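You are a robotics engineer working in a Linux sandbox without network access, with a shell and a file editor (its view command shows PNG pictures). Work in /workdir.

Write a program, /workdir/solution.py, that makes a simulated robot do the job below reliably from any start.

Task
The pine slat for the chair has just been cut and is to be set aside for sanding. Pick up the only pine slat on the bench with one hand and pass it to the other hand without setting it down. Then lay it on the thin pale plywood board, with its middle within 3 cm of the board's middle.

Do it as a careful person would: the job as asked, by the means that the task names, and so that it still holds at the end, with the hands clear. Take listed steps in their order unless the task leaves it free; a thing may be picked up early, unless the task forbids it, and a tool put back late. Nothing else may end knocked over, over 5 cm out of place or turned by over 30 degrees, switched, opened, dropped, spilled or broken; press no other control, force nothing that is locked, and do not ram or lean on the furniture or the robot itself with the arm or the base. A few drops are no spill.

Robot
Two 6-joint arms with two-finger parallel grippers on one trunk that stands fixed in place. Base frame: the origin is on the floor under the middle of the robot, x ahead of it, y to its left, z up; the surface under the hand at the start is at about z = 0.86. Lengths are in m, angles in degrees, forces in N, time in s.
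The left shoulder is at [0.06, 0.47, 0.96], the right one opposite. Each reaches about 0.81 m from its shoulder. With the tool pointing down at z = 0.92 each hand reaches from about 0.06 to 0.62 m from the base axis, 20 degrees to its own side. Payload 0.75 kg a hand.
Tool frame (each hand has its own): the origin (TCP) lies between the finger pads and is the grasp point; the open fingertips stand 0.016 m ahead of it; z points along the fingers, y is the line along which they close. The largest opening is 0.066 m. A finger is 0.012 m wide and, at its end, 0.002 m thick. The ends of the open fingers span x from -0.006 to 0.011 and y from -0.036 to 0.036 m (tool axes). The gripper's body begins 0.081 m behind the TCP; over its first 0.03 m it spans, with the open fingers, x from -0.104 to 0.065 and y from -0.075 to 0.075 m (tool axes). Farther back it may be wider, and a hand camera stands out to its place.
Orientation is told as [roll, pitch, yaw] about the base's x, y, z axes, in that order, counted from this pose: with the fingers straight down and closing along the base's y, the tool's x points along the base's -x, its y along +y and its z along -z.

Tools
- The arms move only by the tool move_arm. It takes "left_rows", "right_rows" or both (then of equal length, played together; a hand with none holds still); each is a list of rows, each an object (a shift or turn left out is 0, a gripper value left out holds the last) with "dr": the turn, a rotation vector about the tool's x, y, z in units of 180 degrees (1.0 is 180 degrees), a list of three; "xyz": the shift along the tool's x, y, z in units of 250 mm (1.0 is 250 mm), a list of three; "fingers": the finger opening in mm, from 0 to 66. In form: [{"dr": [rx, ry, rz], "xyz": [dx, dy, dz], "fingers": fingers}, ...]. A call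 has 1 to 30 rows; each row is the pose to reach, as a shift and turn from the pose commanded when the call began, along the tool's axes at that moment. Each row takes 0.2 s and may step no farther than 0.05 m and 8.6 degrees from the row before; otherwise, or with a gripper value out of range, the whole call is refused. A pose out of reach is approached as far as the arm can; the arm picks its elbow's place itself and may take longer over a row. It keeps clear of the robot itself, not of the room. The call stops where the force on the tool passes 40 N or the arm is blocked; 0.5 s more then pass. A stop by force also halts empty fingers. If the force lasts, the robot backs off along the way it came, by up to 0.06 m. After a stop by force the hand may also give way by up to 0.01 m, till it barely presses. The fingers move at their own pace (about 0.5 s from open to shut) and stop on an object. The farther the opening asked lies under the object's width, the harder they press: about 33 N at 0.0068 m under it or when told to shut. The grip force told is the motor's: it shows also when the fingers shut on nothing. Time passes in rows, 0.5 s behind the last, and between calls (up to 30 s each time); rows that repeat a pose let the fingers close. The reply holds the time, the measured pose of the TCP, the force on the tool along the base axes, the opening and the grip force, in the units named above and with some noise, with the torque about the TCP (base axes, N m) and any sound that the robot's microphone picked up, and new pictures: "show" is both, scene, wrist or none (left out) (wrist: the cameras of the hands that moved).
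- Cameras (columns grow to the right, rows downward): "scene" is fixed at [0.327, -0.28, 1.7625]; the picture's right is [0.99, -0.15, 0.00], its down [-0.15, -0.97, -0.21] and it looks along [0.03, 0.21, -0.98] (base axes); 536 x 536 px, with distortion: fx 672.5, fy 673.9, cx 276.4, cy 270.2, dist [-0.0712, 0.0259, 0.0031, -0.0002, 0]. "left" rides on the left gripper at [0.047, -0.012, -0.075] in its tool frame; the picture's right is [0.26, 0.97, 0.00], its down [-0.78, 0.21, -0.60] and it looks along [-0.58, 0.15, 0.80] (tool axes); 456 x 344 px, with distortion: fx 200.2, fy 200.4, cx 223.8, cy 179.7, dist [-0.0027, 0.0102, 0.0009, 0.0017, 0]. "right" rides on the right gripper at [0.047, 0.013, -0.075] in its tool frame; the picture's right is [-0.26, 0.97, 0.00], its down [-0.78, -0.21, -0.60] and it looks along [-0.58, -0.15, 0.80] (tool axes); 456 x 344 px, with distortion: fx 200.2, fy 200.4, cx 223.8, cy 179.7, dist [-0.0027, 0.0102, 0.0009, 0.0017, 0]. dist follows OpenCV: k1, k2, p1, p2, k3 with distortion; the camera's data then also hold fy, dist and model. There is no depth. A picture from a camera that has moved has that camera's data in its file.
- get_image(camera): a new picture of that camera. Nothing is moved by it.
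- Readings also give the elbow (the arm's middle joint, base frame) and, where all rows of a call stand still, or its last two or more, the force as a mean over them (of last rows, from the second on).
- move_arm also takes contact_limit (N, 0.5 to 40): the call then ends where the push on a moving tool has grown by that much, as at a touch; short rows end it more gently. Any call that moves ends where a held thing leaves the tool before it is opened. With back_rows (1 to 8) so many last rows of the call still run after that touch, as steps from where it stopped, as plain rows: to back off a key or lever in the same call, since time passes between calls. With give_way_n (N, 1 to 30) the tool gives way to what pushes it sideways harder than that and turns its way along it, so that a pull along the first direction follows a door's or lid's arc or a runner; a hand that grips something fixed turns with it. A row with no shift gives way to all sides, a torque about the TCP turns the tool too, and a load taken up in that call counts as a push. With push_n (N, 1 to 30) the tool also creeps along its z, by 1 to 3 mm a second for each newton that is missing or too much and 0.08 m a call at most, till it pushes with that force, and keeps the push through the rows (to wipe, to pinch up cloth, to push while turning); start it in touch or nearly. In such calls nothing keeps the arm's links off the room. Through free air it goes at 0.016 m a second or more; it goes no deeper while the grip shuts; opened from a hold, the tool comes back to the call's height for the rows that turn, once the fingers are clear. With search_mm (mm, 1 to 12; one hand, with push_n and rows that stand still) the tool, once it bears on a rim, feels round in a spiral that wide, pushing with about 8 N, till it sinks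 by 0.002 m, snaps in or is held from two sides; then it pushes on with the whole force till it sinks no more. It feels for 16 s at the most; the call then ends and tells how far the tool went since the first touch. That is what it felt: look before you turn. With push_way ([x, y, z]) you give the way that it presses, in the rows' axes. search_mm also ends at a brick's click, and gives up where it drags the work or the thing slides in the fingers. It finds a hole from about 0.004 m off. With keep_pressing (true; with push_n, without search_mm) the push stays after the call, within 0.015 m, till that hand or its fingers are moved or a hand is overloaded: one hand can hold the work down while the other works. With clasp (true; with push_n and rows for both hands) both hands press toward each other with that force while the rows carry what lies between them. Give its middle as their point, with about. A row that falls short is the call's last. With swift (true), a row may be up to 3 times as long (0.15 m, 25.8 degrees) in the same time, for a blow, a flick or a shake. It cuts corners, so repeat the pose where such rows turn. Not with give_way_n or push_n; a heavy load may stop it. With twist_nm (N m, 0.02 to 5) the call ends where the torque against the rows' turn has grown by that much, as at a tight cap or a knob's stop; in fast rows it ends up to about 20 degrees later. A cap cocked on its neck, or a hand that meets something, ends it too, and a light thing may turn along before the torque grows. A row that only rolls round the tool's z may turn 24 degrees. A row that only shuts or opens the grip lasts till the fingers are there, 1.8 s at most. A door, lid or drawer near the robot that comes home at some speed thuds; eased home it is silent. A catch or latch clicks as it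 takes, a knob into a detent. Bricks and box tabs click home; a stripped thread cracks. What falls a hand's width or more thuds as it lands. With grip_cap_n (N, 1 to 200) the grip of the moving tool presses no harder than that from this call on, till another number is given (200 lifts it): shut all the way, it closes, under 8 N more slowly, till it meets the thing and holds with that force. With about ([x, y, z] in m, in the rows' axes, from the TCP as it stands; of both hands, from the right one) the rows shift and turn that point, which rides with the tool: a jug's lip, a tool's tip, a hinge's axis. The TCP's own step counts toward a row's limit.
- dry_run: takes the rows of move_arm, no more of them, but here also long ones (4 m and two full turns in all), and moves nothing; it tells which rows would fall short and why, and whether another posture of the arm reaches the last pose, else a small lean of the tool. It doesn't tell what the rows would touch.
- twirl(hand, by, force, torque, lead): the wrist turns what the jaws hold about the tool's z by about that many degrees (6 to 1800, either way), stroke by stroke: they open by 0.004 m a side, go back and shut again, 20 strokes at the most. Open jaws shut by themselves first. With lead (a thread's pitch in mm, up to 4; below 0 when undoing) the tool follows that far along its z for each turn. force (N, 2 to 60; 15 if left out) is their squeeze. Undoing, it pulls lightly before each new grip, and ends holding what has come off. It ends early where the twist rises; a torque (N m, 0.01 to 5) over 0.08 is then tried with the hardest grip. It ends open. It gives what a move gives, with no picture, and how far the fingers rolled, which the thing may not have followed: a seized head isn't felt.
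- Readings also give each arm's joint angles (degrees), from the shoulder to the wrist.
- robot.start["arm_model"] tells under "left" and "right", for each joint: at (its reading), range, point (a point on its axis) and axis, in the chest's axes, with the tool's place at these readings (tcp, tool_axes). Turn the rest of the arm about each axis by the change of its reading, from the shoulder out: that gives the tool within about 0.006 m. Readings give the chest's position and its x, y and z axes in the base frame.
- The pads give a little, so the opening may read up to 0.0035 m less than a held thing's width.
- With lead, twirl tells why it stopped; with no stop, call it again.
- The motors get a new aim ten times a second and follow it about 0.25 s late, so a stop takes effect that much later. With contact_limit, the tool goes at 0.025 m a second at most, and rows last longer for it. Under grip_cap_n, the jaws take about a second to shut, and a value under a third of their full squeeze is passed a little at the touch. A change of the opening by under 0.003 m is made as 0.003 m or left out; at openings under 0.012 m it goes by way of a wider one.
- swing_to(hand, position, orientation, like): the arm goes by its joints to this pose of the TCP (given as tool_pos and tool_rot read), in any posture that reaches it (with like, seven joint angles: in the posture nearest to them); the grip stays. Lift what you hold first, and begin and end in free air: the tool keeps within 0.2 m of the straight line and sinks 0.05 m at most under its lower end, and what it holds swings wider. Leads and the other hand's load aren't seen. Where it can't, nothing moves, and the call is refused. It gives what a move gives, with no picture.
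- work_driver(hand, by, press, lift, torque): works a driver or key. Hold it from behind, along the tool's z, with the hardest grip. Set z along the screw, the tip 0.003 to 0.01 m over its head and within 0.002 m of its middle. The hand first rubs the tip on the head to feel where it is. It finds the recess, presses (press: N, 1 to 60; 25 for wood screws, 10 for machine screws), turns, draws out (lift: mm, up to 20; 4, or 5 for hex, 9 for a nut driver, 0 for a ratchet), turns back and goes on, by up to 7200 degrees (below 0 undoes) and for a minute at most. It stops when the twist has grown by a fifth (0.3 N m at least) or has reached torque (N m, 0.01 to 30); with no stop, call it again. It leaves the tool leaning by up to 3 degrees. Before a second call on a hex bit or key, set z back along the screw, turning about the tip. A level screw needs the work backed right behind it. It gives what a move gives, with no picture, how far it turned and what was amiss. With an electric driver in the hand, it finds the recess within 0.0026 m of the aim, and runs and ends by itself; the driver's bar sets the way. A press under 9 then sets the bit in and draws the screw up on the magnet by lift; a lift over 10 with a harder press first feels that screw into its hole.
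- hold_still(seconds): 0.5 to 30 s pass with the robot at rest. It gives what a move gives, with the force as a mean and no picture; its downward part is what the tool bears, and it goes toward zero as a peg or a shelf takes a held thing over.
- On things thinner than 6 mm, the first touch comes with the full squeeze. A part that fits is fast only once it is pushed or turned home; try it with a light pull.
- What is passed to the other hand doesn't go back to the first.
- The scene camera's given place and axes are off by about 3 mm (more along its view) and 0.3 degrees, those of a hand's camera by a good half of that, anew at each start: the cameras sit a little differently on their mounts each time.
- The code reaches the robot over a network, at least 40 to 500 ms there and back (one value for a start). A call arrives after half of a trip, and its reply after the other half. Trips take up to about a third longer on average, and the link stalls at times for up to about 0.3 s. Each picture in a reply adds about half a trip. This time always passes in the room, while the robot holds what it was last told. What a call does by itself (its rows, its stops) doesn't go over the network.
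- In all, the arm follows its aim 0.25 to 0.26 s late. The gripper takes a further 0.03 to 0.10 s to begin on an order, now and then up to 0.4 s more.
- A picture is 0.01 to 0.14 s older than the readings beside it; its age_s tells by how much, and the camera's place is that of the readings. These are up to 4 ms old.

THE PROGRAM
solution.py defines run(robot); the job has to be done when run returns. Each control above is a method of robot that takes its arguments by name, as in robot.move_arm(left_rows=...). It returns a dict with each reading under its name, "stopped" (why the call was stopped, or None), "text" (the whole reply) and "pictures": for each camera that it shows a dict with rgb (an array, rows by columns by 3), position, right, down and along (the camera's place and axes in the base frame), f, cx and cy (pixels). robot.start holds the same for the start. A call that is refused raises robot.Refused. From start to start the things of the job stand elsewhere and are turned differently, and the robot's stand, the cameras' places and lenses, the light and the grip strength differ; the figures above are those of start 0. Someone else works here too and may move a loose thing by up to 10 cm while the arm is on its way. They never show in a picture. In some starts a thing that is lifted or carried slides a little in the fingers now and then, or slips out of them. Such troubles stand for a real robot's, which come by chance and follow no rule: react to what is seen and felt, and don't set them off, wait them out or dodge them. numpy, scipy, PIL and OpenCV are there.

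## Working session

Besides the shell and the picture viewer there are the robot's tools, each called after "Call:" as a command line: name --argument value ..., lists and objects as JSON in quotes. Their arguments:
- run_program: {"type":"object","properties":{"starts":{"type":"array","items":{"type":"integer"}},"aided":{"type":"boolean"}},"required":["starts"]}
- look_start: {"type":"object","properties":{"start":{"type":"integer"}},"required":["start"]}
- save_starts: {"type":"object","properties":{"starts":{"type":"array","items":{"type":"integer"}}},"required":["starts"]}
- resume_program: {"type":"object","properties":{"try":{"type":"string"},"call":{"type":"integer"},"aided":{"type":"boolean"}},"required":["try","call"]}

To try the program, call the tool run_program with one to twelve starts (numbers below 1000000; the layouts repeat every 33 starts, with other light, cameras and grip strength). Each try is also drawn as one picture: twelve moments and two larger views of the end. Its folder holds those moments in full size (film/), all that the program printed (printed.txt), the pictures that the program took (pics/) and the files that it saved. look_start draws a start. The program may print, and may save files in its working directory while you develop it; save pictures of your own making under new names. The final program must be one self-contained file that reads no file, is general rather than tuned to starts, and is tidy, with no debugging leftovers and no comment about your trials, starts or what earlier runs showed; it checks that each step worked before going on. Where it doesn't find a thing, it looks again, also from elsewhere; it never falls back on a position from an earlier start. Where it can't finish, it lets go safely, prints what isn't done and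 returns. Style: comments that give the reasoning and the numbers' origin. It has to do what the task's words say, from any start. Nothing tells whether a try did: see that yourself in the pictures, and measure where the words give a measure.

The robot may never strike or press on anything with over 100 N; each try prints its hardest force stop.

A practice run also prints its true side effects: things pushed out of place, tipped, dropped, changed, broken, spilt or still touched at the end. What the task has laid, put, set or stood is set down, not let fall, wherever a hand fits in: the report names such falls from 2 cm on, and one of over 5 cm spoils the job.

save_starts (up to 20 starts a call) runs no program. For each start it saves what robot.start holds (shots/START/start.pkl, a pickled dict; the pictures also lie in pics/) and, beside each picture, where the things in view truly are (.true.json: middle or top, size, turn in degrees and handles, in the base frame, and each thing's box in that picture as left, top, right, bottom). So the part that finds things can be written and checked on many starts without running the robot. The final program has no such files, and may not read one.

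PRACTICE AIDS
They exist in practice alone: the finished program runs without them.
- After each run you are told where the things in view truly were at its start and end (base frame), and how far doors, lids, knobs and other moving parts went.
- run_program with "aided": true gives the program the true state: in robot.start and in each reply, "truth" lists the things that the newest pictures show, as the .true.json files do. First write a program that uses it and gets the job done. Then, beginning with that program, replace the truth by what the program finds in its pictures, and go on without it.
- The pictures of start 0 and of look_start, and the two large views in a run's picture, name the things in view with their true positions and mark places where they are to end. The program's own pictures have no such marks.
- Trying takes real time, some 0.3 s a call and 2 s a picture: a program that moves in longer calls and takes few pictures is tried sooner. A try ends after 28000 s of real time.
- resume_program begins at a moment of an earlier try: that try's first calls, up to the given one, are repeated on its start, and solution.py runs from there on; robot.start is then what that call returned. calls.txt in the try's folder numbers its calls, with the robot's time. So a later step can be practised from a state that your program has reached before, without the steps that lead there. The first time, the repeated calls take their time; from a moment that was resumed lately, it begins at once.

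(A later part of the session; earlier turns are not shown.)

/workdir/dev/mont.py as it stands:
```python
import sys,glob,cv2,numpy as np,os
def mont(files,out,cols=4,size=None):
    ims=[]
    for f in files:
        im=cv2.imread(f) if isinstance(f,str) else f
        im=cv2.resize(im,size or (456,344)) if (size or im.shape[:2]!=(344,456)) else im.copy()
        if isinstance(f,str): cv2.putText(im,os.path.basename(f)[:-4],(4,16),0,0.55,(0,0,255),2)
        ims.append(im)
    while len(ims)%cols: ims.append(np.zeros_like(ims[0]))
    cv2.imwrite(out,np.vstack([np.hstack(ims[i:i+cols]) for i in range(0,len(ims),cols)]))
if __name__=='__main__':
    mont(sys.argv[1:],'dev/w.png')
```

View /workdir/dev/w.png

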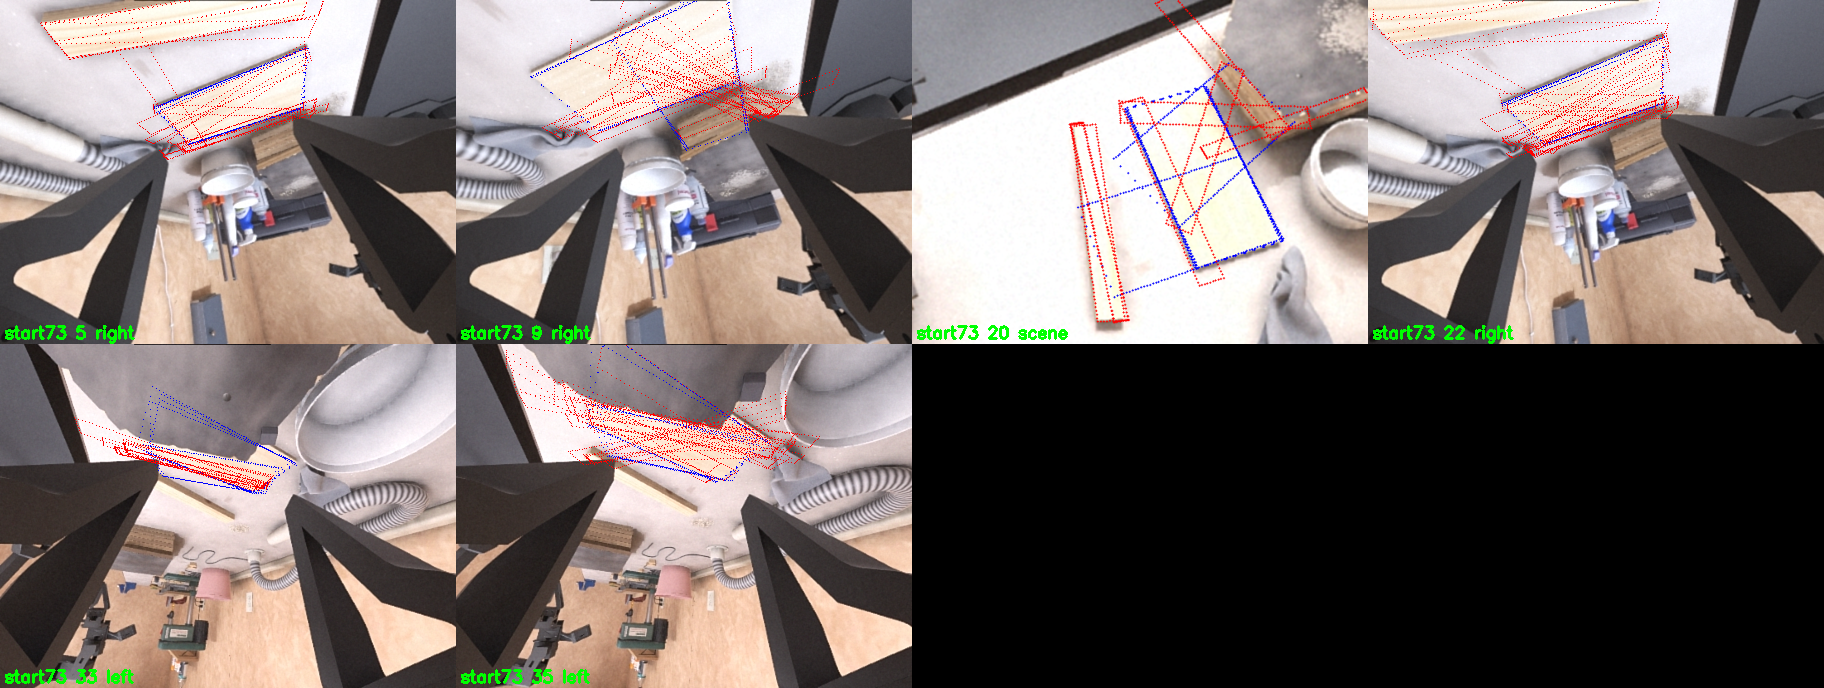

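```bash
cd /workdir && cat > dev/t13.py <<'EOF'
# all logged finds of the slat (runs>=16) against the truth
import sys,pickle,glob; sys.path.insert(0,'dev')
import numpy as np
np.set_printoptions(precision=0,suppress=True,linewidth=200)
rows=[]
for run in sorted(glob.glob('runs/*')):
    if int(run[5:8])<int(sys.argv[1]): continue
    log=pickle.load(open(run+'/log.pkl','rb')); calls={c[1]:c for c in log if c[0]=='call'}
    for e in log:
        if e[0]!='find': continue
        c=calls[e[1]]; t=c[5].get('truth') or []
        name='plywood shim' if e[2][1]>0.1 else 'pine slat'
        s=[x for x in t if name in x['name']]
        if not s: continue
        q=e[5].prod()**(1/3)*np.maximum(e[6],.1).prod()**(1/6)
        err=np.linalg.norm((e[4][0]-s[0]['centre'])[:2])
        rows.append((name,c[4]['show'],err<0.03,q,run[5:],e[1],e[2]*1000,e[5]*100,e[6]*100,err*1000,s[0]['centre'][2]))
for r in sorted(rows,key=lambda r:r[:4]):
    if r[2] and r[3]>0.62: continue
    print(r[0],r[1],r[2],'q%.2f'%r[3],*r[4:9],'err %.0f'%r[9],r[10])
EOF
python3 dev/t13.py 16; python3 dev/ov.py 018_start73:7,11,13,37 raw
```

```text
pine slat scene False q0.36 016_start25 96 [300.  38.  20.] [70. 22.] [30. 30.] err 40 0.879
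pine slat scene False q0.36 016_start25 78 [300.  38.  20.] [71. 22.] [30. 30.] err 40 0.879
pine slat scene False q0.36 016_start25 71 [300.  38.  20.] [67. 24.] [30. 30.] err 41 0.879
pine slat scene False q0.36 016_start25 62 [300.  38.  20.] [68. 24.] [30. 30.] err 41 0.879
pine slat scene False q0.37 016_start25 55 [300.  38.  20.] [67. 24.] [30. 30.] err 41 0.879
pine slat scene False q0.37 016_start25 48 [300.  38.  20.] [66. 25.] [30. 30.] err 41 0.879
pine slat scene False q0.37 016_start25 87 [300.  38.  20.] [67. 25.] [30. 30.] err 41 0.879
pine slat scene False q0.40 018_start126 15 [300.  20.  38.] [44. 30.] [72. 30.] err 415 0.87
pine slat scene False q0.40 018_start126 4 [300.  20.  38.] [45. 31.] [72. 30.] err 414 0.87
pine slat scene False q0.45 018_start73 31 [300.  20.  38.] [49. 55.] [19. 55.] err 337 0.87
pine slat scene False q0.46 018_start73 20 [300.  20.  38.] [48. 57.] [24. 52.] err 336 0.87
pine slat scene False q0.49 018_start73 100 [300.  38.  20.] [43. 81.] [36. 30.] err 33 0.879
pine slat scene True q0.34 018_start25 12 [300.  20.  38.] [38. 37.] [76.  4.] err 4 0.87
pine slat scene True q0.35 016_start73 72 [300.  38.  20.] [28. 35.] [71. 26.] err 13 0.879
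pine slat scene True q0.35 016_start73 86 [300.  38.  20.] [29. 34.] [72. 26.] err 14 0.879
pine slat scene True q0.35 016_start73 58 [300.  38.  20.] [29. 35.] [71. 26.] err 13 0.879
pine slat scene True q0.35 016_start112 50 [300.  38.  20.] [25. 46.] [66. 21.] err 1 0.879
pine slat scene True q0.35 016_start73 79 [300.  38.  20.] [30. 35.] [66. 26.] err 13 0.879
pine slat scene True q0.35 016_start73 65 [300.  38.  20.] [30. 34.] [71. 26.] err 14 0.879
pine slat scene True q0.35 016_start73 93 [300.  38.  20.] [31. 35.] [69. 25.] err 14 0.879
pine slat scene True q0.36 016_start73 100 [300.  38.  20.] [30. 36.] [70. 26.] err 12 0.879
pine slat scene True q0.41 018_start73 3 [300.  20.  38.] [43. 38.] [71. 25.] err 4 0.87
pine slat scene True q0.41 016_start117 52 [300.  38.  20.] [32. 45.] [71. 30.] err 2 0.879
pine slat scene True q0.41 016_start30 44 [300.  38.  20.] [34. 43.] [73. 30.] err 10 0.879
pine slat scene True q0.41 016_start73 3 [300.  20.  38.] [41. 38.] [61. 34.] err 7 0.87
pine slat scene True q0.43 018_start126 4 [300.  38.  20.] [53. 49.] [71. 13.] err 4 0.87
pine slat scene True q0.44 018_start25 12 [300.  38.  20.] [53. 42.] [74. 21.] err 7 0.87
pine slat scene True q0.45 018_start126 15 [300.  38.  20.] [56. 53.] [67. 14.] err 5 0.87
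pine slat scene True q0.46 016_start26 53 [300.  38.  20.] [41. 38.] [63. 63.] err 2 0.879
pine slat scene True q0.48 016_start2 47 [300.  38.  20.] [29. 50.] [75. 74.] err 1 0.879
pine slat scene True q0.48 016_start73 3 [300.  38.  20.] [47. 59.] [70. 23.] err 3 0.87
pine slat scene True q0.48 018_start73 3 [300.  38.  20.] [47. 59.] [71. 22.] err 3 0.87
pine slat scene True q0.49 016_start101 46 [300.  38.  20.] [32. 47.] [77. 73.] err 1 0.879
pine slat scene True q0.49 018_start73 31 [300.  38.  20.] [47. 60.] [73. 23.] err 3 0.87
pine slat scene True q0.50 018_start73 20 [300.  38.  20.] [47. 60.] [72. 26.] err 3 0.87
pine slat scene True q0.51 018_start126 88 [300.  38.  20.] [51. 88.] [88.  2.] err 6 0.879
pine slat scene True q0.51 018_start126 67 [300.  38.  20.] [52. 87.] [88.  2.] err 5 0.879
pine slat scene True q0.53 016_start103 51 [300.  38.  20.] [42. 46.] [76. 73.] err 3 0.879
pine slat scene True q0.54 018_start73 151 [300.  38.  20.] [43. 84.] [78. 22.] err 4 0.879
pine slat scene True q0.59 016_start112 3 [300.  38.  20.] [63. 64.] [73. 34.] err 2 0.87
pine slat wrist False q0.10 018_start73 11 [300.  38.  20.] [7. 7.] [39.  0.] err 280 0.87
pine slat wrist False q0.24 016_start25 4 [300.  38.  20.] [17. 28.] [30. 30.] err 140 0.87
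pine slat wrist False q0.25 016_start25 4 [300.  20.  38.] [18. 28.] [30. 30.] err 141 0.87
pine slat wrist False q0.26 018_start98 15 [300.  38.  20.] [21. 28.] [ 2. 84.] err 223 0.87
pine slat wrist False q0.26 018_start98 17 [300.  38.  20.] [22. 29.] [ 5. 81.] err 216 0.87
pine slat wrist False q0.28 018_start126 6 [300.  38.  20.] [31. 19.] [19. 84.] err 281 0.87
pine slat wrist False q0.29 016_start73 11 [300.  38.  20.] [34. 21.] [26. 51.] err 105 0.87
pine slat wrist False q0.30 018_start73 9 [300.  38.  20.] [27. 39.] [65.  5.] err 369 0.87
pine slat wrist False q0.30 018_start25 16 [300.  38.  20.] [17. 37.] [66. 30.] err 183 0.87
pine slat wrist False q0.31 016_start73 9 [300.  20.  38.] [27. 41.] [73.  5.] err 356 0.87
pine slat wrist False q0.31 016_start73 9 [300.  38.  20.] [29. 41.] [67.  5.] err 368 0.87
pine slat wrist False q0.31 016_start73 11 [300.  20.  38.] [39. 26.] [35. 27.] err 119 0.87
pine slat wrist False q0.32 018_start73 11 [300.  20.  38.] [40. 16.] [52. 51.] err 118 0.87
pine slat wrist False q0.33 018_start126 17 [300.  38.  20.] [19. 46.] [21. 78.] err 177 0.87
pine slat wrist False q0.33 018_start73 35 [300.  38.  20.] [31. 19.] [88. 44.] err 178 0.87
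pine slat wrist False q0.33 018_start126 19 [300.  38.  20.] [30. 23.] [48. 63.] err 281 0.87
pine slat wrist False q0.34 018_start25 14 [300.  20.  38.] [28. 27.] [36. 84.] err 183 0.87
pine slat wrist False q0.35 018_start25 14 [300.  38.  20.] [36. 23.] [30. 84.] err 222 0.87
pine slat wrist False q0.35 018_start98 4 [300.  38.  20.] [36. 26.] [31. 64.] err 337 0.87
pine slat wrist False q0.35 018_start126 17 [300.  20.  38.] [36. 24.] [30. 85.] err 275 0.87
pine slat wrist False q0.36 018_start98 15 [300.  20.  38.] [32. 25.] [54. 58.] err 324 0.87
pine slat wrist False q0.36 018_start25 4 [300.  20.  38.] [58. 29.] [ 7. 80.] err 221 0.87
pine slat wrist False q0.37 018_start73 35 [300.  20.  38.] [25. 27.] [88. 69.] err 192 0.87
pine slat wrist False q0.38 018_start126 6 [300.  20.  38.] [35. 25.] [89. 44.] err 258 0.87
pine slat wrist False q0.38 018_start126 19 [300.  20.  38.] [30. 27.] [90. 55.] err 253 0.87
pine slat wrist False q0.39 018_start25 16 [300.  20.  38.] [43. 36.] [51. 30.] err 125 0.87
pine slat wrist False q0.40 018_start73 9 [300.  20.  38.] [61. 28.] [63. 24.] err 229 0.87
pine slat wrist False q0.41 018_start73 33 [300.  20.  38.] [70. 38.] [71. 10.] err 131 0.87
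pine slat wrist False q0.43 018_start25 4 [300.  38.  20.] [57. 30.] [27. 81.] err 238 0.87
pine slat wrist False q0.45 018_start73 33 [300.  38.  20.] [71. 33.] [69. 22.] err 126 0.87
pine slat wrist False q0.46 018_start73 5 [300.  20.  38.] [57. 36.] [86. 28.] err 215 0.87
pine slat wrist False q0.47 018_start73 22 [300.  38.  20.] [68. 29.] [80. 36.] err 241 0.87
pine slat wrist False q0.49 018_start73 22 [300.  20.  38.] [50. 31.] [88. 65.] err 223 0.87
pine slat wrist True q0.25 016_start98 4 [300.  38.  20.] [32. 23.] [ 0. 48.] err 5 0.87
pine slat wrist True q0.38 018_start98 17 [300.  20.  38.] [60. 34.] [ 0. 68.] err 4 0.87
pine slat wrist True q0.38 016_start98 4 [300.  20.  38.] [56. 39.] [ 0. 62.] err 3 0.87
pine slat wrist True q0.40 016_start73 5 [300.  20.  38.] [77. 29.] [79.  2.] err 3 0.87
pine slat wrist True q0.41 018_start73 7 [300.  20.  38.] [32. 79.] [73.  4.] err 19 0.87
pine slat wrist True q0.41 016_start73 7 [300.  20.  38.] [32. 80.] [73.  4.] err 18 0.87
pine slat wrist True q0.42 016_start98 53 [300.  38.  20.] [22. 49.] [75. 68.] err 13 0.879
pine slat wrist True q0.44 018_start98 4 [300.  20.  38.] [69. 50.] [ 0. 64.] err 8 0.87
pine slat wrist True q0.47 016_start73 7 [300.  38.  20.] [34. 77.] [71. 21.] err 12 0.87
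pine slat wrist True q0.48 018_start73 7 [300.  38.  20.] [33. 77.] [70. 27.] err 11 0.87
pine slat wrist True q0.51 016_start73 5 [300.  38.  20.] [79. 37.] [80. 26.] err 12 0.87
pine slat wrist True q0.52 018_start73 5 [300.  38.  20.] [79. 41.] [79. 25.] err 13 0.87
pine slat wrist True q0.60 018_start98 78 [300.  38.  20.] [35. 82.] [64. 85.] err 10 0.879
plywood shim scene False q0.22 018_start98 13 [270. 140.   9.] [54. 14.] [22.  2.] err 378 0.864
plywood shim scene False q0.24 018_start98 2 [270. 140.   9.] [55. 17.] [21.  1.] err 377 0.864
plywood shim scene False q0.24 016_start98 2 [270. 140.   9.] [55. 17.] [21.  1.] err 377 0.864
plywood shim scene False q0.29 018_start98 49 [270. 140.   9.] [21. 52.] [17. 25.] err 119 0.864
plywood shim scene False q0.29 018_start98 64 [270. 140.   9.] [30. 21.] [21. 73.] err 58 0.864
plywood shim scene False q0.29 018_start98 76 [270. 140.   9.] [31. 21.] [19. 74.] err 60 0.864
plywood shim scene False q0.30 016_start98 51 [270. 140.   9.] [24. 28.] [27. 59.] err 48 0.864
plywood shim scene False q0.36 018_start98 58 [270. 140.   9.] [42. 29.] [24. 62.] err 99 0.864
plywood shim scene True q0.42 018_start25 2 [270. 140.   9.] [36. 52.] [75. 20.] err 1 0.864
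plywood shim scene True q0.42 016_start25 2 [270. 140.   9.] [36. 52.] [75. 20.] err 2 0.864
plywood shim scene True q0.43 018_start25 12 [270. 140.   9.] [38. 54.] [76. 20.] err 1 0.864
plywood shim scene True q0.50 016_start117 47 [270. 140.   9.] [56. 64.] [60. 20.] err 8 0.864
plywood shim scene True q0.50 018_start25 86 [270. 140.   9.] [42. 69.] [62. 30.] err 4 0.864
plywood shim scene True q0.50 016_start30 39 [270. 140.   9.] [47. 60.] [54. 38.] err 9 0.864
plywood shim scene True q0.51 018_start25 61 [270. 140.   9.] [42. 69.] [62. 32.] err 4 0.864
plywood shim scene True q0.51 016_start25 48 [270. 140.   9.] [42. 69.] [59. 35.] err 5 0.864
plywood shim scene True q0.51 016_start25 62 [270. 140.   9.] [42. 70.] [59. 35.] err 5 0.864
plywood shim scene True q0.51 016_start25 55 [270. 140.   9.] [42. 70.] [59. 35.] err 5 0.864
plywood shim scene True q0.51 016_start25 78 [270. 140.   9.] [43. 70.] [59. 35.] err 5 0.864
plywood shim scene True q0.51 016_start30 33 [270. 140.   9.] [44. 68.] [71. 28.] err 10 0.864
plywood shim scene True q0.51 016_start25 71 [270. 140.   9.] [43. 70.] [59. 35.] err 5 0.864
plywood shim scene True q0.51 016_start25 96 [270. 140.   9.] [43. 70.] [59. 35.] err 5 0.864
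plywood shim scene True q0.51 016_start25 87 [270. 140.   9.] [43. 70.] [59. 35.] err 5 0.864
plywood shim scene True q0.52 018_start122 41 [270. 140.   9.] [58. 66.] [52. 25.] err 10 0.864
plywood shim scene True q0.52 016_start101 41 [270. 140.   9.] [50. 61.] [55. 39.] err 2 0.864
plywood shim scene True q0.52 018_start126 62 [270. 140.   9.] [54. 66.] [54. 30.] err 7 0.864
plywood shim scene True q0.53 016_start112 44 [270. 140.   9.] [56. 69.] [70. 21.] err 7 0.864
plywood shim scene True q0.53 018_start122 52 [270. 140.   9.] [65. 73.] [32. 30.] err 23 0.864
plywood shim scene True q0.54 016_start117 41 [270. 140.   9.] [58. 73.] [64. 22.] err 8 0.864
plywood shim scene True q0.54 018_start25 49 [270. 140.   9.] [65. 75.] [65. 16.] err 5 0.864
plywood shim scene True q0.54 016_start26 48 [270. 140.   9.] [73. 69.] [61. 16.] err 7 0.864
plywood shim scene True q0.55 018_start73 124 [270. 140.   9.] [61. 67.] [68. 24.] err 6 0.864
plywood shim scene True q0.55 018_start126 15 [270. 140.   9.] [65. 65.] [77. 20.] err 6 0.864
plywood shim scene True q0.55 018_start122 34 [270. 140.   9.] [65. 73.] [34. 37.] err 29 0.864
plywood shim scene True q0.55 018_start119 52 [270. 140.   9.] [70. 72.] [74. 15.] err 12 0.864
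plywood shim scene True q0.56 016_start103 46 [270. 140.   9.] [77. 65.] [55. 22.] err 3 0.864
plywood shim scene True q0.56 018_start123 53 [270. 140.   9.] [71. 74.] [72. 16.] err 13 0.864
plywood shim scene True q0.57 018_start103 52 [270. 140.   9.] [76. 64.] [57. 26.] err 3 0.864
plywood shim scene True q0.57 018_start126 4 [270. 140.   9.] [65. 66.] [78. 24.] err 6 0.864
plywood shim scene True q0.58 018_start25 56 [270. 140.   9.] [68. 69.] [63. 26.] err 3 0.864
plywood shim scene True q0.58 018_start126 55 [270. 140.   9.] [55. 79.] [60. 32.] err 5 0.864
plywood shim scene True q0.58 016_start101 34 [270. 140.   9.] [50. 76.] [55. 50.] err 2 0.864
plywood shim scene True q0.59 018_start73 146 [270. 140.   9.] [60. 75.] [61. 33.] err 6 0.864
plywood shim scene True q0.59 016_start2 42 [270. 140.   9.] [65. 76.] [50. 34.] err 2 0.864
plywood shim scene True q0.59 018_start126 67 [270. 140.   9.] [64. 71.] [56. 37.] err 6 0.864
plywood shim scene True q0.59 018_start126 88 [270. 140.   9.] [65. 71.] [56. 37.] err 6 0.864
plywood shim scene True q0.59 016_start112 37 [270. 140.   9.] [62. 73.] [72. 29.] err 3 0.864
plywood shim scene True q0.60 016_start103 34 [270. 140.   9.] [77. 73.] [56. 26.] err 2 0.864
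plywood shim scene True q0.60 018_start119 40 [270. 140.   9.] [70. 75.] [71. 24.] err 11 0.864
plywood shim scene True q0.60 016_start2 35 [270. 140.   9.] [50. 74.] [70. 51.] err 6 0.864
plywood shim scene True q0.60 018_start103 41 [270. 140.   9.] [77. 73.] [58. 27.] err 2 0.864
plywood shim scene True q0.61 018_start73 135 [270. 140.   9.] [53. 76.] [56. 53.] err 2 0.864
plywood shim scene True q0.62 018_start73 84 [270. 140.   9.] [72. 73.] [76. 26.] err 2 0.864
plywood shim wrist False q0.26 018_start25 18 [270. 140.   9.] [14. 73.] [26.  7.] err 167 0.864
plywood shim wrist False q0.29 018_start73 37 [270. 140.   9.] [81. 13.] [28. 19.] err 227 0.864
plywood shim wrist False q0.40 018_start25 16 [270. 140.   9.] [50. 43.] [64. 13.] err 52 0.864
plywood shim wrist False q0.43 018_start73 33 [270. 140.   9.] [67. 31.] [50. 28.] err 97 0.864
plywood shim wrist False q0.56 018_start126 21 [270. 140.   9.] [74. 64.] [74. 18.] err 31 0.864
plywood shim wrist True q0.32 018_start73 7 [270. 140.   9.] [31. 36.] [66. 13.] err 5 0.864
plywood shim wrist True q0.33 016_start73 7 [270. 140.   9.] [31. 41.] [63. 13.] err 7 0.864
plywood shim wrist True q0.43 018_start73 35 [270. 140.   9.] [26. 75.] [73. 24.] err 10 0.864
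plywood shim wrist True q0.48 018_start25 14 [270. 140.   9.] [23. 73.] [60. 72.] err 1 0.864
plywood shim wrist True q0.56 018_start73 11 [270. 140.   9.] [64. 66.] [71. 26.] err 9 0.864
plywood shim wrist True q0.56 016_start98 6 [270. 140.   9.] [45. 67.] [73. 48.] err 19 0.864
plywood shim wrist True q0.57 018_start98 6 [270. 140.   9.] [45. 68.] [73. 48.] err 18 0.864
plywood shim wrist True q0.57 018_start98 19 [270. 140.   9.] [46. 67.] [74. 48.] err 18 0.864
plywood shim wrist True q0.57 016_start98 46 [270. 140.   9.] [54. 75.] [47. 45.] err 12 0.864
plywood shim wrist True q0.57 016_start25 43 [270. 140.   9.] [53. 75.] [48. 48.] err 7 0.864
plywood shim wrist True q0.58 016_start25 37 [270. 140.   9.] [42. 75.] [65. 57.] err 4 0.864
plywood shim wrist True q0.58 018_start126 8 [270. 140.   9.] [75. 65.] [75. 21.] err 28 0.864
plywood shim wrist True q0.58 016_start73 11 [270. 140.   9.] [64. 68.] [68. 31.] err 19 0.864
plywood shim wrist True q0.58 018_start98 59 [270. 140.   9.] [60. 72.] [57. 37.] err 19 0.864
plywood shim wrist True q0.59 016_start73 53 [270. 140.   9.] [65. 70.] [46. 44.] err 2 0.864
plywood shim wrist True q0.61 016_start25 6 [270. 140.   9.] [53. 72.] [76. 45.] err 6 0.864
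plywood shim wrist True q0.61 018_start98 78 [270. 140.   9.] [68. 73.] [49. 43.] err 12 0.864
```

View /workdir/dev/w.png

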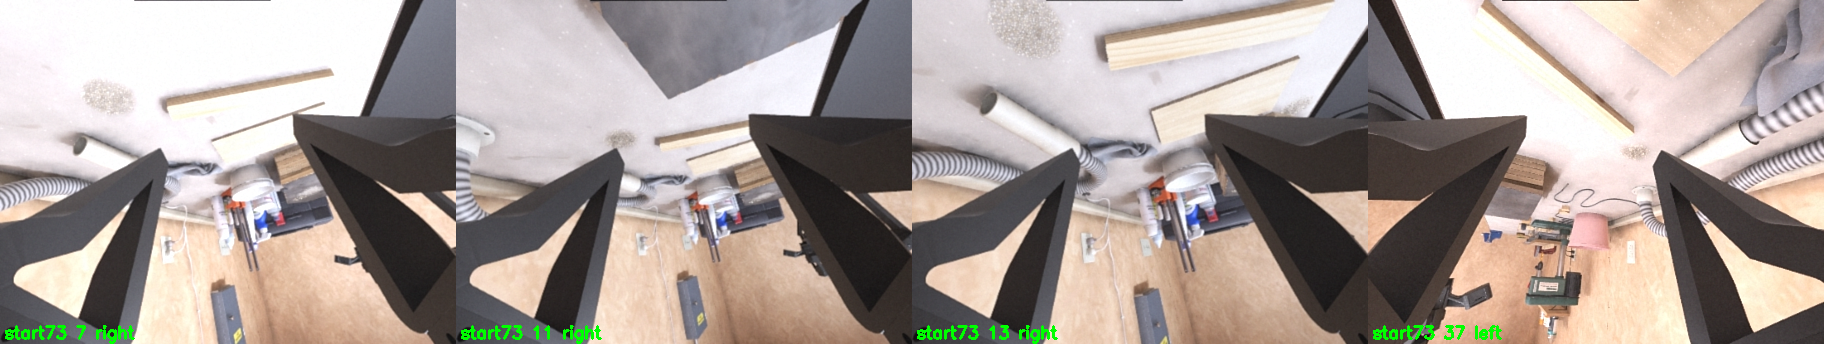

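```bash
cd /workdir && grep -n "find scene \[270\|watch" runs/018_start122/trace.txt | cut -c1-200 | head -30; python3 dev/ov.py 018_start122:3,34,41,52 018_start119:40,52 018_start123:53 018_start73:100
```

```text
5:  4    find scene [270. 140.   9.] q0.75 sides[75.1 74.7] ends[74.9 73.1] at[486.3  -9.7 864.5] -2.7
38: 34    find scene [270. 140.   9.] q0.55 sides[65.2 73.1] ends[34.  37.3] at[509.6 -10.6 864.5] -3.5
39: 34    fit scene S watch<lay_down sides[52.8 72.2] ends[30.  27.2] d[12.1 -2.3  0.2] ypr[-3.8  0.3 -0. ] at[497.4 -12.7 919.5] 1.3
47: 41    find scene [270. 140.   9.] q0.52 sides[58.2 65.9] ends[51.6 25.1] at[490.5  -8.9 864.5] -4.7
48: 41    fit scene S watch<lay_down sides[57.2 66. ] ends[81.1 30. ] d[ 2.3 -0.4  0. ] ypr[-3.  0.  0.] at[515.4 -17.4 879. ] 1.7
60: 52    find scene [270. 140.   9.] q0.53 sides[65.2 72.8] ends[32.1 30.3] at[503.7 -11.3 864.5] -1.4
61: 52    fit scene S watch<lay_down sides[66.1 71.2] ends[30.  15.6] d[4.7 2.8 0. ] ypr[-3.7  0.   0. ] at[496.2 -14.5 879. ] 0.6
67: 57    find scene [270. 140.   9.] q0.67 sides[74.8 74.1] ends[53.1 53.7] at[485.5 -12.6 864.5] -2.5
92: 78    find scene [270. 140.   9.] q0.67 sides[74.8 74.2] ends[55.5 52.5] at[486.5 -12.6 864.5] -2.3
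```

View /workdir/dev/w.png

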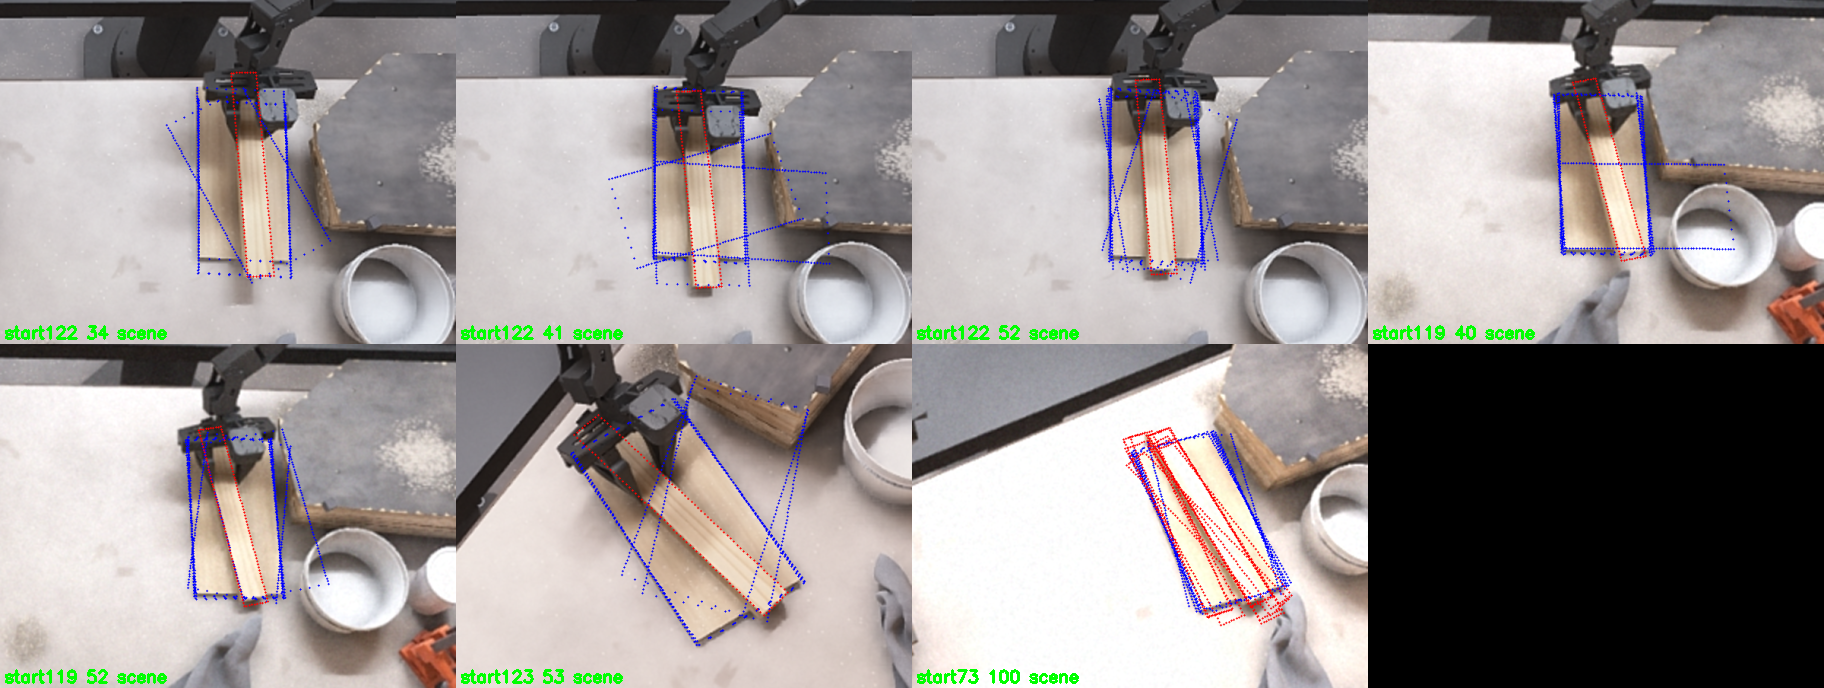

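```bash
cd /workdir && cat > dev/t14.py <<'EOF'
import sys,pickle,glob; sys.path.insert(0,'dev')
import numpy as np
np.set_printoptions(precision=0,suppress=True,linewidth=200)
rows=[]
for run in sorted(glob.glob('runs/*')):
    if int(run[5:8])<int(sys.argv[1]): continue
    log=pickle.load(open(run+'/log.pkl','rb')); calls={c[1]:c for c in log if c[0]=='call'}
    for e in log:
        if e[0]!='fit' or not e[3].startswith('watch'): continue
        c=calls[e[1]]; t=c[5].get('truth') or []
        s=[x for x in t if 'pine slat' in x['name']]
        if not s: continue
        A=e[10][1]; 
        rows.append((e[12][0],run[5:],e[1],e[2],'sides',e[11]*100,'ends',e[12]*100,'err',(e[10][0]-s[0]['centre'])@A*1000,'guess err',(e[5][0]-s[0]['centre'])@A*1000,'z',s[0]['centre'][2]))
for r in sorted(rows,key=lambda r:r[0]): print(*r[1:])
EOF
python3 dev/t14.py 16; sed -n '/^ 7[0-9] /,/^10[0-3] /p' runs/018_start73/trace.txt | cut -c1-230 | head -60
```

```text
018_start126 55 scene sides [36. 61.] ends [23. 54.] err [ -4.  -0. -11.] guess err [ 20.  16. -13.] z 0.936
018_start73 116 scene sides [56. 52.] ends [27. 74.] err [13.  9. -9.] guess err [ 44.   4. -12.] z 0.994
016_start30 33 scene sides [34. 42.] ends [30. 76.] err [-6. -8. -3.] guess err [ 6. -4. -3.] z 0.923
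018_start119 40 scene sides [64. 72.] ends [30. 28.] err [15.  1. -9.] guess err [ 1.  2. -8.] z 0.924
018_start119 52 scene sides [66. 70.] ends [30. 29.] err [15. -2.  0.] guess err [16.  0.  0.] z 0.879
018_start122 34 scene sides [53. 72.] ends [30. 27.] err [ 4.  2. -7.] guess err [-8.  7. -7.] z 0.927
018_start122 52 scene sides [66. 71.] ends [30. 16.] err [12.  0.  0.] guess err [8. 0. 0.] z 0.879
018_start123 46 scene sides [40. 68.] ends [30. 45.] err [14. -5. -5.] guess err [ 6.  1. -2.] z 0.924
018_start123 53 scene sides [58. 68.] ends [30. 28.] err [ 8. -9.  0.] guess err [15. -4.  0.] z 0.879
018_start73 84 scene sides [45. 71.] ends [30. 37.] err [9. 2. 0.] guess err [22. 12.  0.] z 0.879
018_start73 95 scene sides [44. 72.] ends [30. 28.] err [8. 1. 0.] guess err [9. 1. 0.] z 0.879
018_start73 124 scene sides [46. 64.] ends [30. 71.] err [-5.  2.  0.] guess err [14. 12.  0.] z 0.879
016_start112 37 scene sides [39. 41.] ends [30. 31.] err [ 6.  4. -2.] guess err [-1. -3.  1.] z 0.925
016_start117 41 scene sides [38. 42.] ends [34. 28.] err [-4. -3.  3.] guess err [-17. -11.   4.] z 0.931
018_start73 146 scene sides [39. 64.] ends [35. 69.] err [ 2. -1.  0.] guess err [-1. -1.  0.] z 0.879
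016_start2 35 scene sides [37. 43.] ends [42. 44.] err [-1.  9. -7.] guess err [  5.  -1. -13.] z 0.933
016_start26 42 scene sides [34. 36.] ends [43. 23.] err [-4. -1. -1.] guess err [ 8. -7. -2.] z 0.925
016_start112 44 scene sides [40. 34.] ends [47. 31.] err [7. 2. 0.] guess err [7. 4. 0.] z 0.879
016_start73 46 right sides [51. 50.] ends [50. 68.] err [ 1. 14. -6.] guess err [ -7.   9. -12.] z 0.961
018_start73 74 scene sides [33. 68.] ends [54. 42.] err [ 22.   6. -10.] guess err [  5.   9. -12.] z 0.933
018_start25 49 scene sides [35. 70.] ends [58. 25.] err [ 5. -0. -6.] guess err [-3. -8. -1.] z 0.926
016_start26 48 scene sides [37. 36.] ends [58. 27.] err [ 5.  2. -1.] guess err [-3. -2. -1.] z 0.88
018_start98 59 right sides [33. 66.] ends [62. 64.] err [ 7. 13.  0.] guess err [17. 16.  0.] z 0.879
016_start98 46 right sides [23. 44.] ends [63. 77.] err [ 8. 21.  0.] guess err [9. 8. 0.] z 0.879
016_start98 39 right sides [47. 49.] ends [63. 41.] err [ 8.  7. -4.] guess err [ -5.   4. -11.] z 0.93
016_start25 43 right sides [27. 48.] ends [64. 44.] err [0. 9. 0.] guess err [-1. -3.  0.] z 0.879
016_start117 47 scene sides [41. 39.] ends [66. 30.] err [ 7. -1.  0.] guess err [-3. -6.  0.] z 0.879
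016_start30 39 scene sides [36. 39.] ends [67. 30.] err [ 1. -3.  0.] guess err [-5. -7.  0.] z 0.879
016_start101 41 scene sides [33. 35.] ends [72. 39.] err [-1.  1.  0.] guess err [6. 7. 0.] z 0.879
016_start2 42 scene sides [29. 35.] ends [75. 40.] err [-2.  3. -1.] guess err [-2. 11. -1.] z 0.88
016_start103 46 scene sides [37. 38.] ends [76. 28.] err [-0. -2.  0.] guess err [-1.  2.  0.] z 0.879
016_start103 34 scene sides [30. 39.] ends [77. 28.] err [-1. -2. -2.] guess err [-17.  -7.  -4.] z 0.92
016_start25 37 right sides [63. 47.] ends [78. 81.] err [-1. -2. -2.] guess err [-0. -8. -1.] z 0.925
016_start101 34 scene sides [35. 39.] ends [78. 31.] err [  6.   7. -14.] guess err [  1.   1. -14.] z 0.926
016_start73 53 right sides [23. 44.] ends [81. 30.] err [10. 18.  0.] guess err [ 2. 17.  0.] z 0.879
018_start122 41 scene sides [57. 66.] ends [81. 30.] err [ 7. -1.  0.] guess err [5. 2. 0.] z 0.879
018_start25 56 scene sides [52. 65.] ends [83. 37.] err [ 6. -1.  0.] guess err [ 6. -1.  0.] z 0.879
018_start73 135 scene sides [41. 63.] ends [84. 30.] err [-2. -0.  0.] guess err [-6.  3.  0.] z 0.879
018_start103 41 scene sides [55. 69.] ends [86. 44.] err [ 1. -2. -8.] guess err [-16.  -9.  -4.] z 0.917
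018_start126 62 scene sides [51. 64.] ends [87. 48.] err [-2. -4. -3.] guess err [-3.  1. -3.] z 0.882
018_start98 51 right sides [60. 51.] ends [89. 36.] err [18. 15. -1.] guess err [ -5.   5. -10.] z 0.93
018_start103 52 scene sides [64. 73.] ends [90. 32.] err [-2. -3.  0.] guess err [-0.  2.  0.] z 0.879
 70 t298 park<hand_over Rx15 [ 289.1 -398.2 1108.9] [ 0.9 -1.3  0.1] F[8.  2.5 2.5] w65.9 g0 S[0.423, -0.083, 0.963] y88.0 t5
 71    fit left S regard_grip<hand_over sides[59.3 54. ] ends[71.2  0. ] d[ 4.4 -1.7  0.9] ypr[0.5 0.3 0.6] tcp[-50.4   1.8   9.4] [ -0.  -35.3  -0.8]
 72 t305 lay_down<_hlay Lx20 [412.1  28.  968.9] [ -0.1 -34.5   2.4] F[-7.7 17.5 -0.3] w37.4 g24 S[0.454, 0.02, 0.966] y-179.0 t3
 73 t307 lay_down<_hlay Lx4 [416.1  24.5 935.2] [ -0.6 -35.4   3.2] F[ 1.  -2.1  4.9] w37.4 g24 S[0.458, 0.016, 0.933] y-179.0 t4
 74 scene  S[0.458, 0.016, 0.933] y-179.0 t4
 74    find scene [270. 140.   9.] q0.68 sides[72.9 74. ] ends[75.8 44. ] at[465.8  38.6 864.5] -10.1
 74    fit scene S watch<lay_down sides[32.7 67.5] ends[53.7 42.1] d[16.8 -2.9  2.9] ypr[-0.3  1.4 -0. ] at[479.1  23.2 922.7] 3.0
 75 t313 lay_down<_hlay Lx4 [401.9  39.8 908.9] [  2.7 -34.    1.1] F[ 11.4 -19.6   0. ] w37.4 g24 S[0.444, 0.031, 0.906] y-179.0 t5
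 76 t315 lay_down<_hlay Lx4 [401.8  38.3 930.7] [ -0.3 -35.    2.3] F[  8.8 -18.7  -0.1] w37.4 g25 S[0.443, 0.029, 0.928] y-180.0 t3
 77 t317 touch_down<lay_down Lx7 [402.8  35.4 911.7] [ -2.8 -35.8   3.4] F[ 0.4 -2.3  4.3] w37.4 g24 S[0.444, 0.025, 0.909] y180.0 t4
 78 t319 touch_down<lay_down Lx4 [402.8  36.1 902.9] [ -2.7 -35.8   3.5] F[ 1.4 -3.6  4.7] w37.4 g24 S[0.444, 0.026, 0.901] y180.0 t4
 79 t321 touch_down<lay_down Lx4 [402.8  36.5 895.7] [ -2.7 -35.9   3.4] F[ 1.5 -2.7  4.9] w37.4 g24 S[0.443, 0.025, 0.893] y179.0 t4
 80 t323 touch_down<lay_down Lx4 [403.2  36.4 888.4] [ -2.9 -36.    3.6] F[ 1.4 -5.2  6.1] w37.4 g24 S[0.444, 0.025, 0.886] y179.0 t3
 81 t324 touch_down<lay_down Lx4 [404.2  35.5 883.9] [ -3.1 -36.3   3.6] F[ 0.5 -4.9  9.9] w37.4 g24 S[0.445, 0.024, 0.879] y179.0 t1
 82 t326 touch_down<lay_down Lx4 [405.5  34.9 883.7] [ -3.3 -36.9   3.5] F[-4.4  3.5 13.3] w37.4 g24 S[0.446, 0.023, 0.879] y178.0 t1
 83 t328 touch_down<lay_down Lx4 [405.3  35.2 883.7] [ -2.8 -36.7   2.8] F[-3.3  8.4  1.9] w37.4 g24 S[0.446, 0.023, 0.879] y178.0 t0
 84 scene  S[0.446, 0.023, 0.879] y178.0 t0
 84    find scene [270. 140.   9.] q0.62 sides[72.2 73.3] ends[76.3 26.3] at[463.8  38.7 864.5] -9.0
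 84    fit scene S watch<lay_down sides[45.4 71.4] ends[30.  36.8] d[-13.7  -5.4   0. ] ypr[-4.4  0.   0. ] at[454.9  24.4 879. ] -3.2
 85 t334 lay_down<_hlay Lx4 [410.9  51.3 901.6] [  2.5 -33.4   1.4] F[ 0.1 -0.1 -3.3] w37.4 g23 S[0.452, 0.042, 0.895] y-180.0 t4
 86 t336 lay_down<_hlay Lx4 [413.9  49.2 929.1] [  0.4 -34.5   2.6] F[ 0.5  1.  -3.4] w37.4 g24 S[0.456, 0.04, 0.924] y-180.0 t2
 87 t338 touch_down<lay_down Lx6 [416.9  44.6 917.2] [ -2.4 -35.8   3.8] F[ 1.1 -3.8  4.8] w37.4 g24 S[0.458, 0.035, 0.913] y180.0 t1
 88 t340 touch_down<lay_down Lx4 [416.4  45.3 908.6] [ -2.3 -35.8   3.7] F[ 0.7 -4.6  3.8] w37.4 g23 S[0.458, 0.035, 0.904] y180.0 t0
 89 t342 touch_down<lay_down Lx4 [416.8  44.9 900.2] [ -2.4 -35.8   3.7] F[-0.5 -2.5  4.6] w37.4 g24 S[0.458, 0.034, 0.896] y180.0 t0
 90 t343 touch_down<lay_down Lx4 [417.4  45.9 892.2] [ -2.3 -35.8   3.7] F[ 0.9 -3.6  4.1] w37.4 g25 S[0.458, 0.035, 0.888] y180.0 t0
 91 t345 touch_down<lay_down Lx4 [417.6  45.3 884.2] [ -2.7 -35.8   4.1] F[ 2.1 -5.8  4.8] w37.4 g24 S[0.458, 0.034, 0.879] y180.0 t1
 92 t347 touch_down<lay_down Lx4 [418.9  44.8 883.8] [ -3.1 -36.5   4.2] F[ 0.7 -3.1 10.9] w37.4 g24 S[0.46, 0.034, 0.879] y179.0 t1
 93 t348 touch_down<lay_down Lx4 [420.3  44.  883.5] [ -3.6 -37.1   4.2] F[-0.4 -1.7 15.6] w37.4 g24 S[0.461, 0.032, 0.879] y179.0 t1
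 94 t350 touch_down<lay_down Lx4 [419.4  45.1 883.5] [ -2.4 -36.6   3.1] F[-4.   6.4  0.5] w37.4 g24 S[0.46, 0.033, 0.879] y179.0 t0
 95 scene  S[0.46, 0.034, 0.879] y179.0 t0
 95    find scene [270. 140.   9.] q0.64 sides[68.6 75.1] ends[71.8 36.9] at[471.1  36.8 864.5] -7.8
 95    fit scene S watch<lay_down sides[44.2 71.5] ends[30.  28.4] d[-1.1  4.   0. ] ypr[-4.6  0.   0. ] at[467.7  35.  879. ] -2.9
 96 t357 fingers<let_go Lx4 [418.9  44.7 883.6] [ -2.4 -36.4   3.2] F[-1.5  1.8  2.5] w65.9 g0 S[0.459, 0.041, 0.879] y178.0 t0 B[0.465, 0.046, 0.864] y-99.0
 97 t359 let_go<lay_down Lx6 [395.2  49.7 933.1] [  0.  -35.2   2.5] F[ 0.   1.2 -8.6] w65.9 g0 S[0.459, 0.042, 0.879] y178.0 t0
 98 t361 rise<park Lx7 [ 395.1   48.  1061. ] [  0.  -35.3   2.5] F[ 0.1  1.2 -7.7] w65.9 g0 S[0.459, 0.042, 0.879] y178.0 t0
 99 t364 park<survey Lx11 [ 291.8  402.8 1103.7] [-2.4 -0.6  0.2] F[10.7 -3.1  5.8] w65.9 g0 S[0.459, 0.042, 0.879] y178.0 t0
100 scene  S[0.459, 0.042, 0.879] y178.0 t0
```

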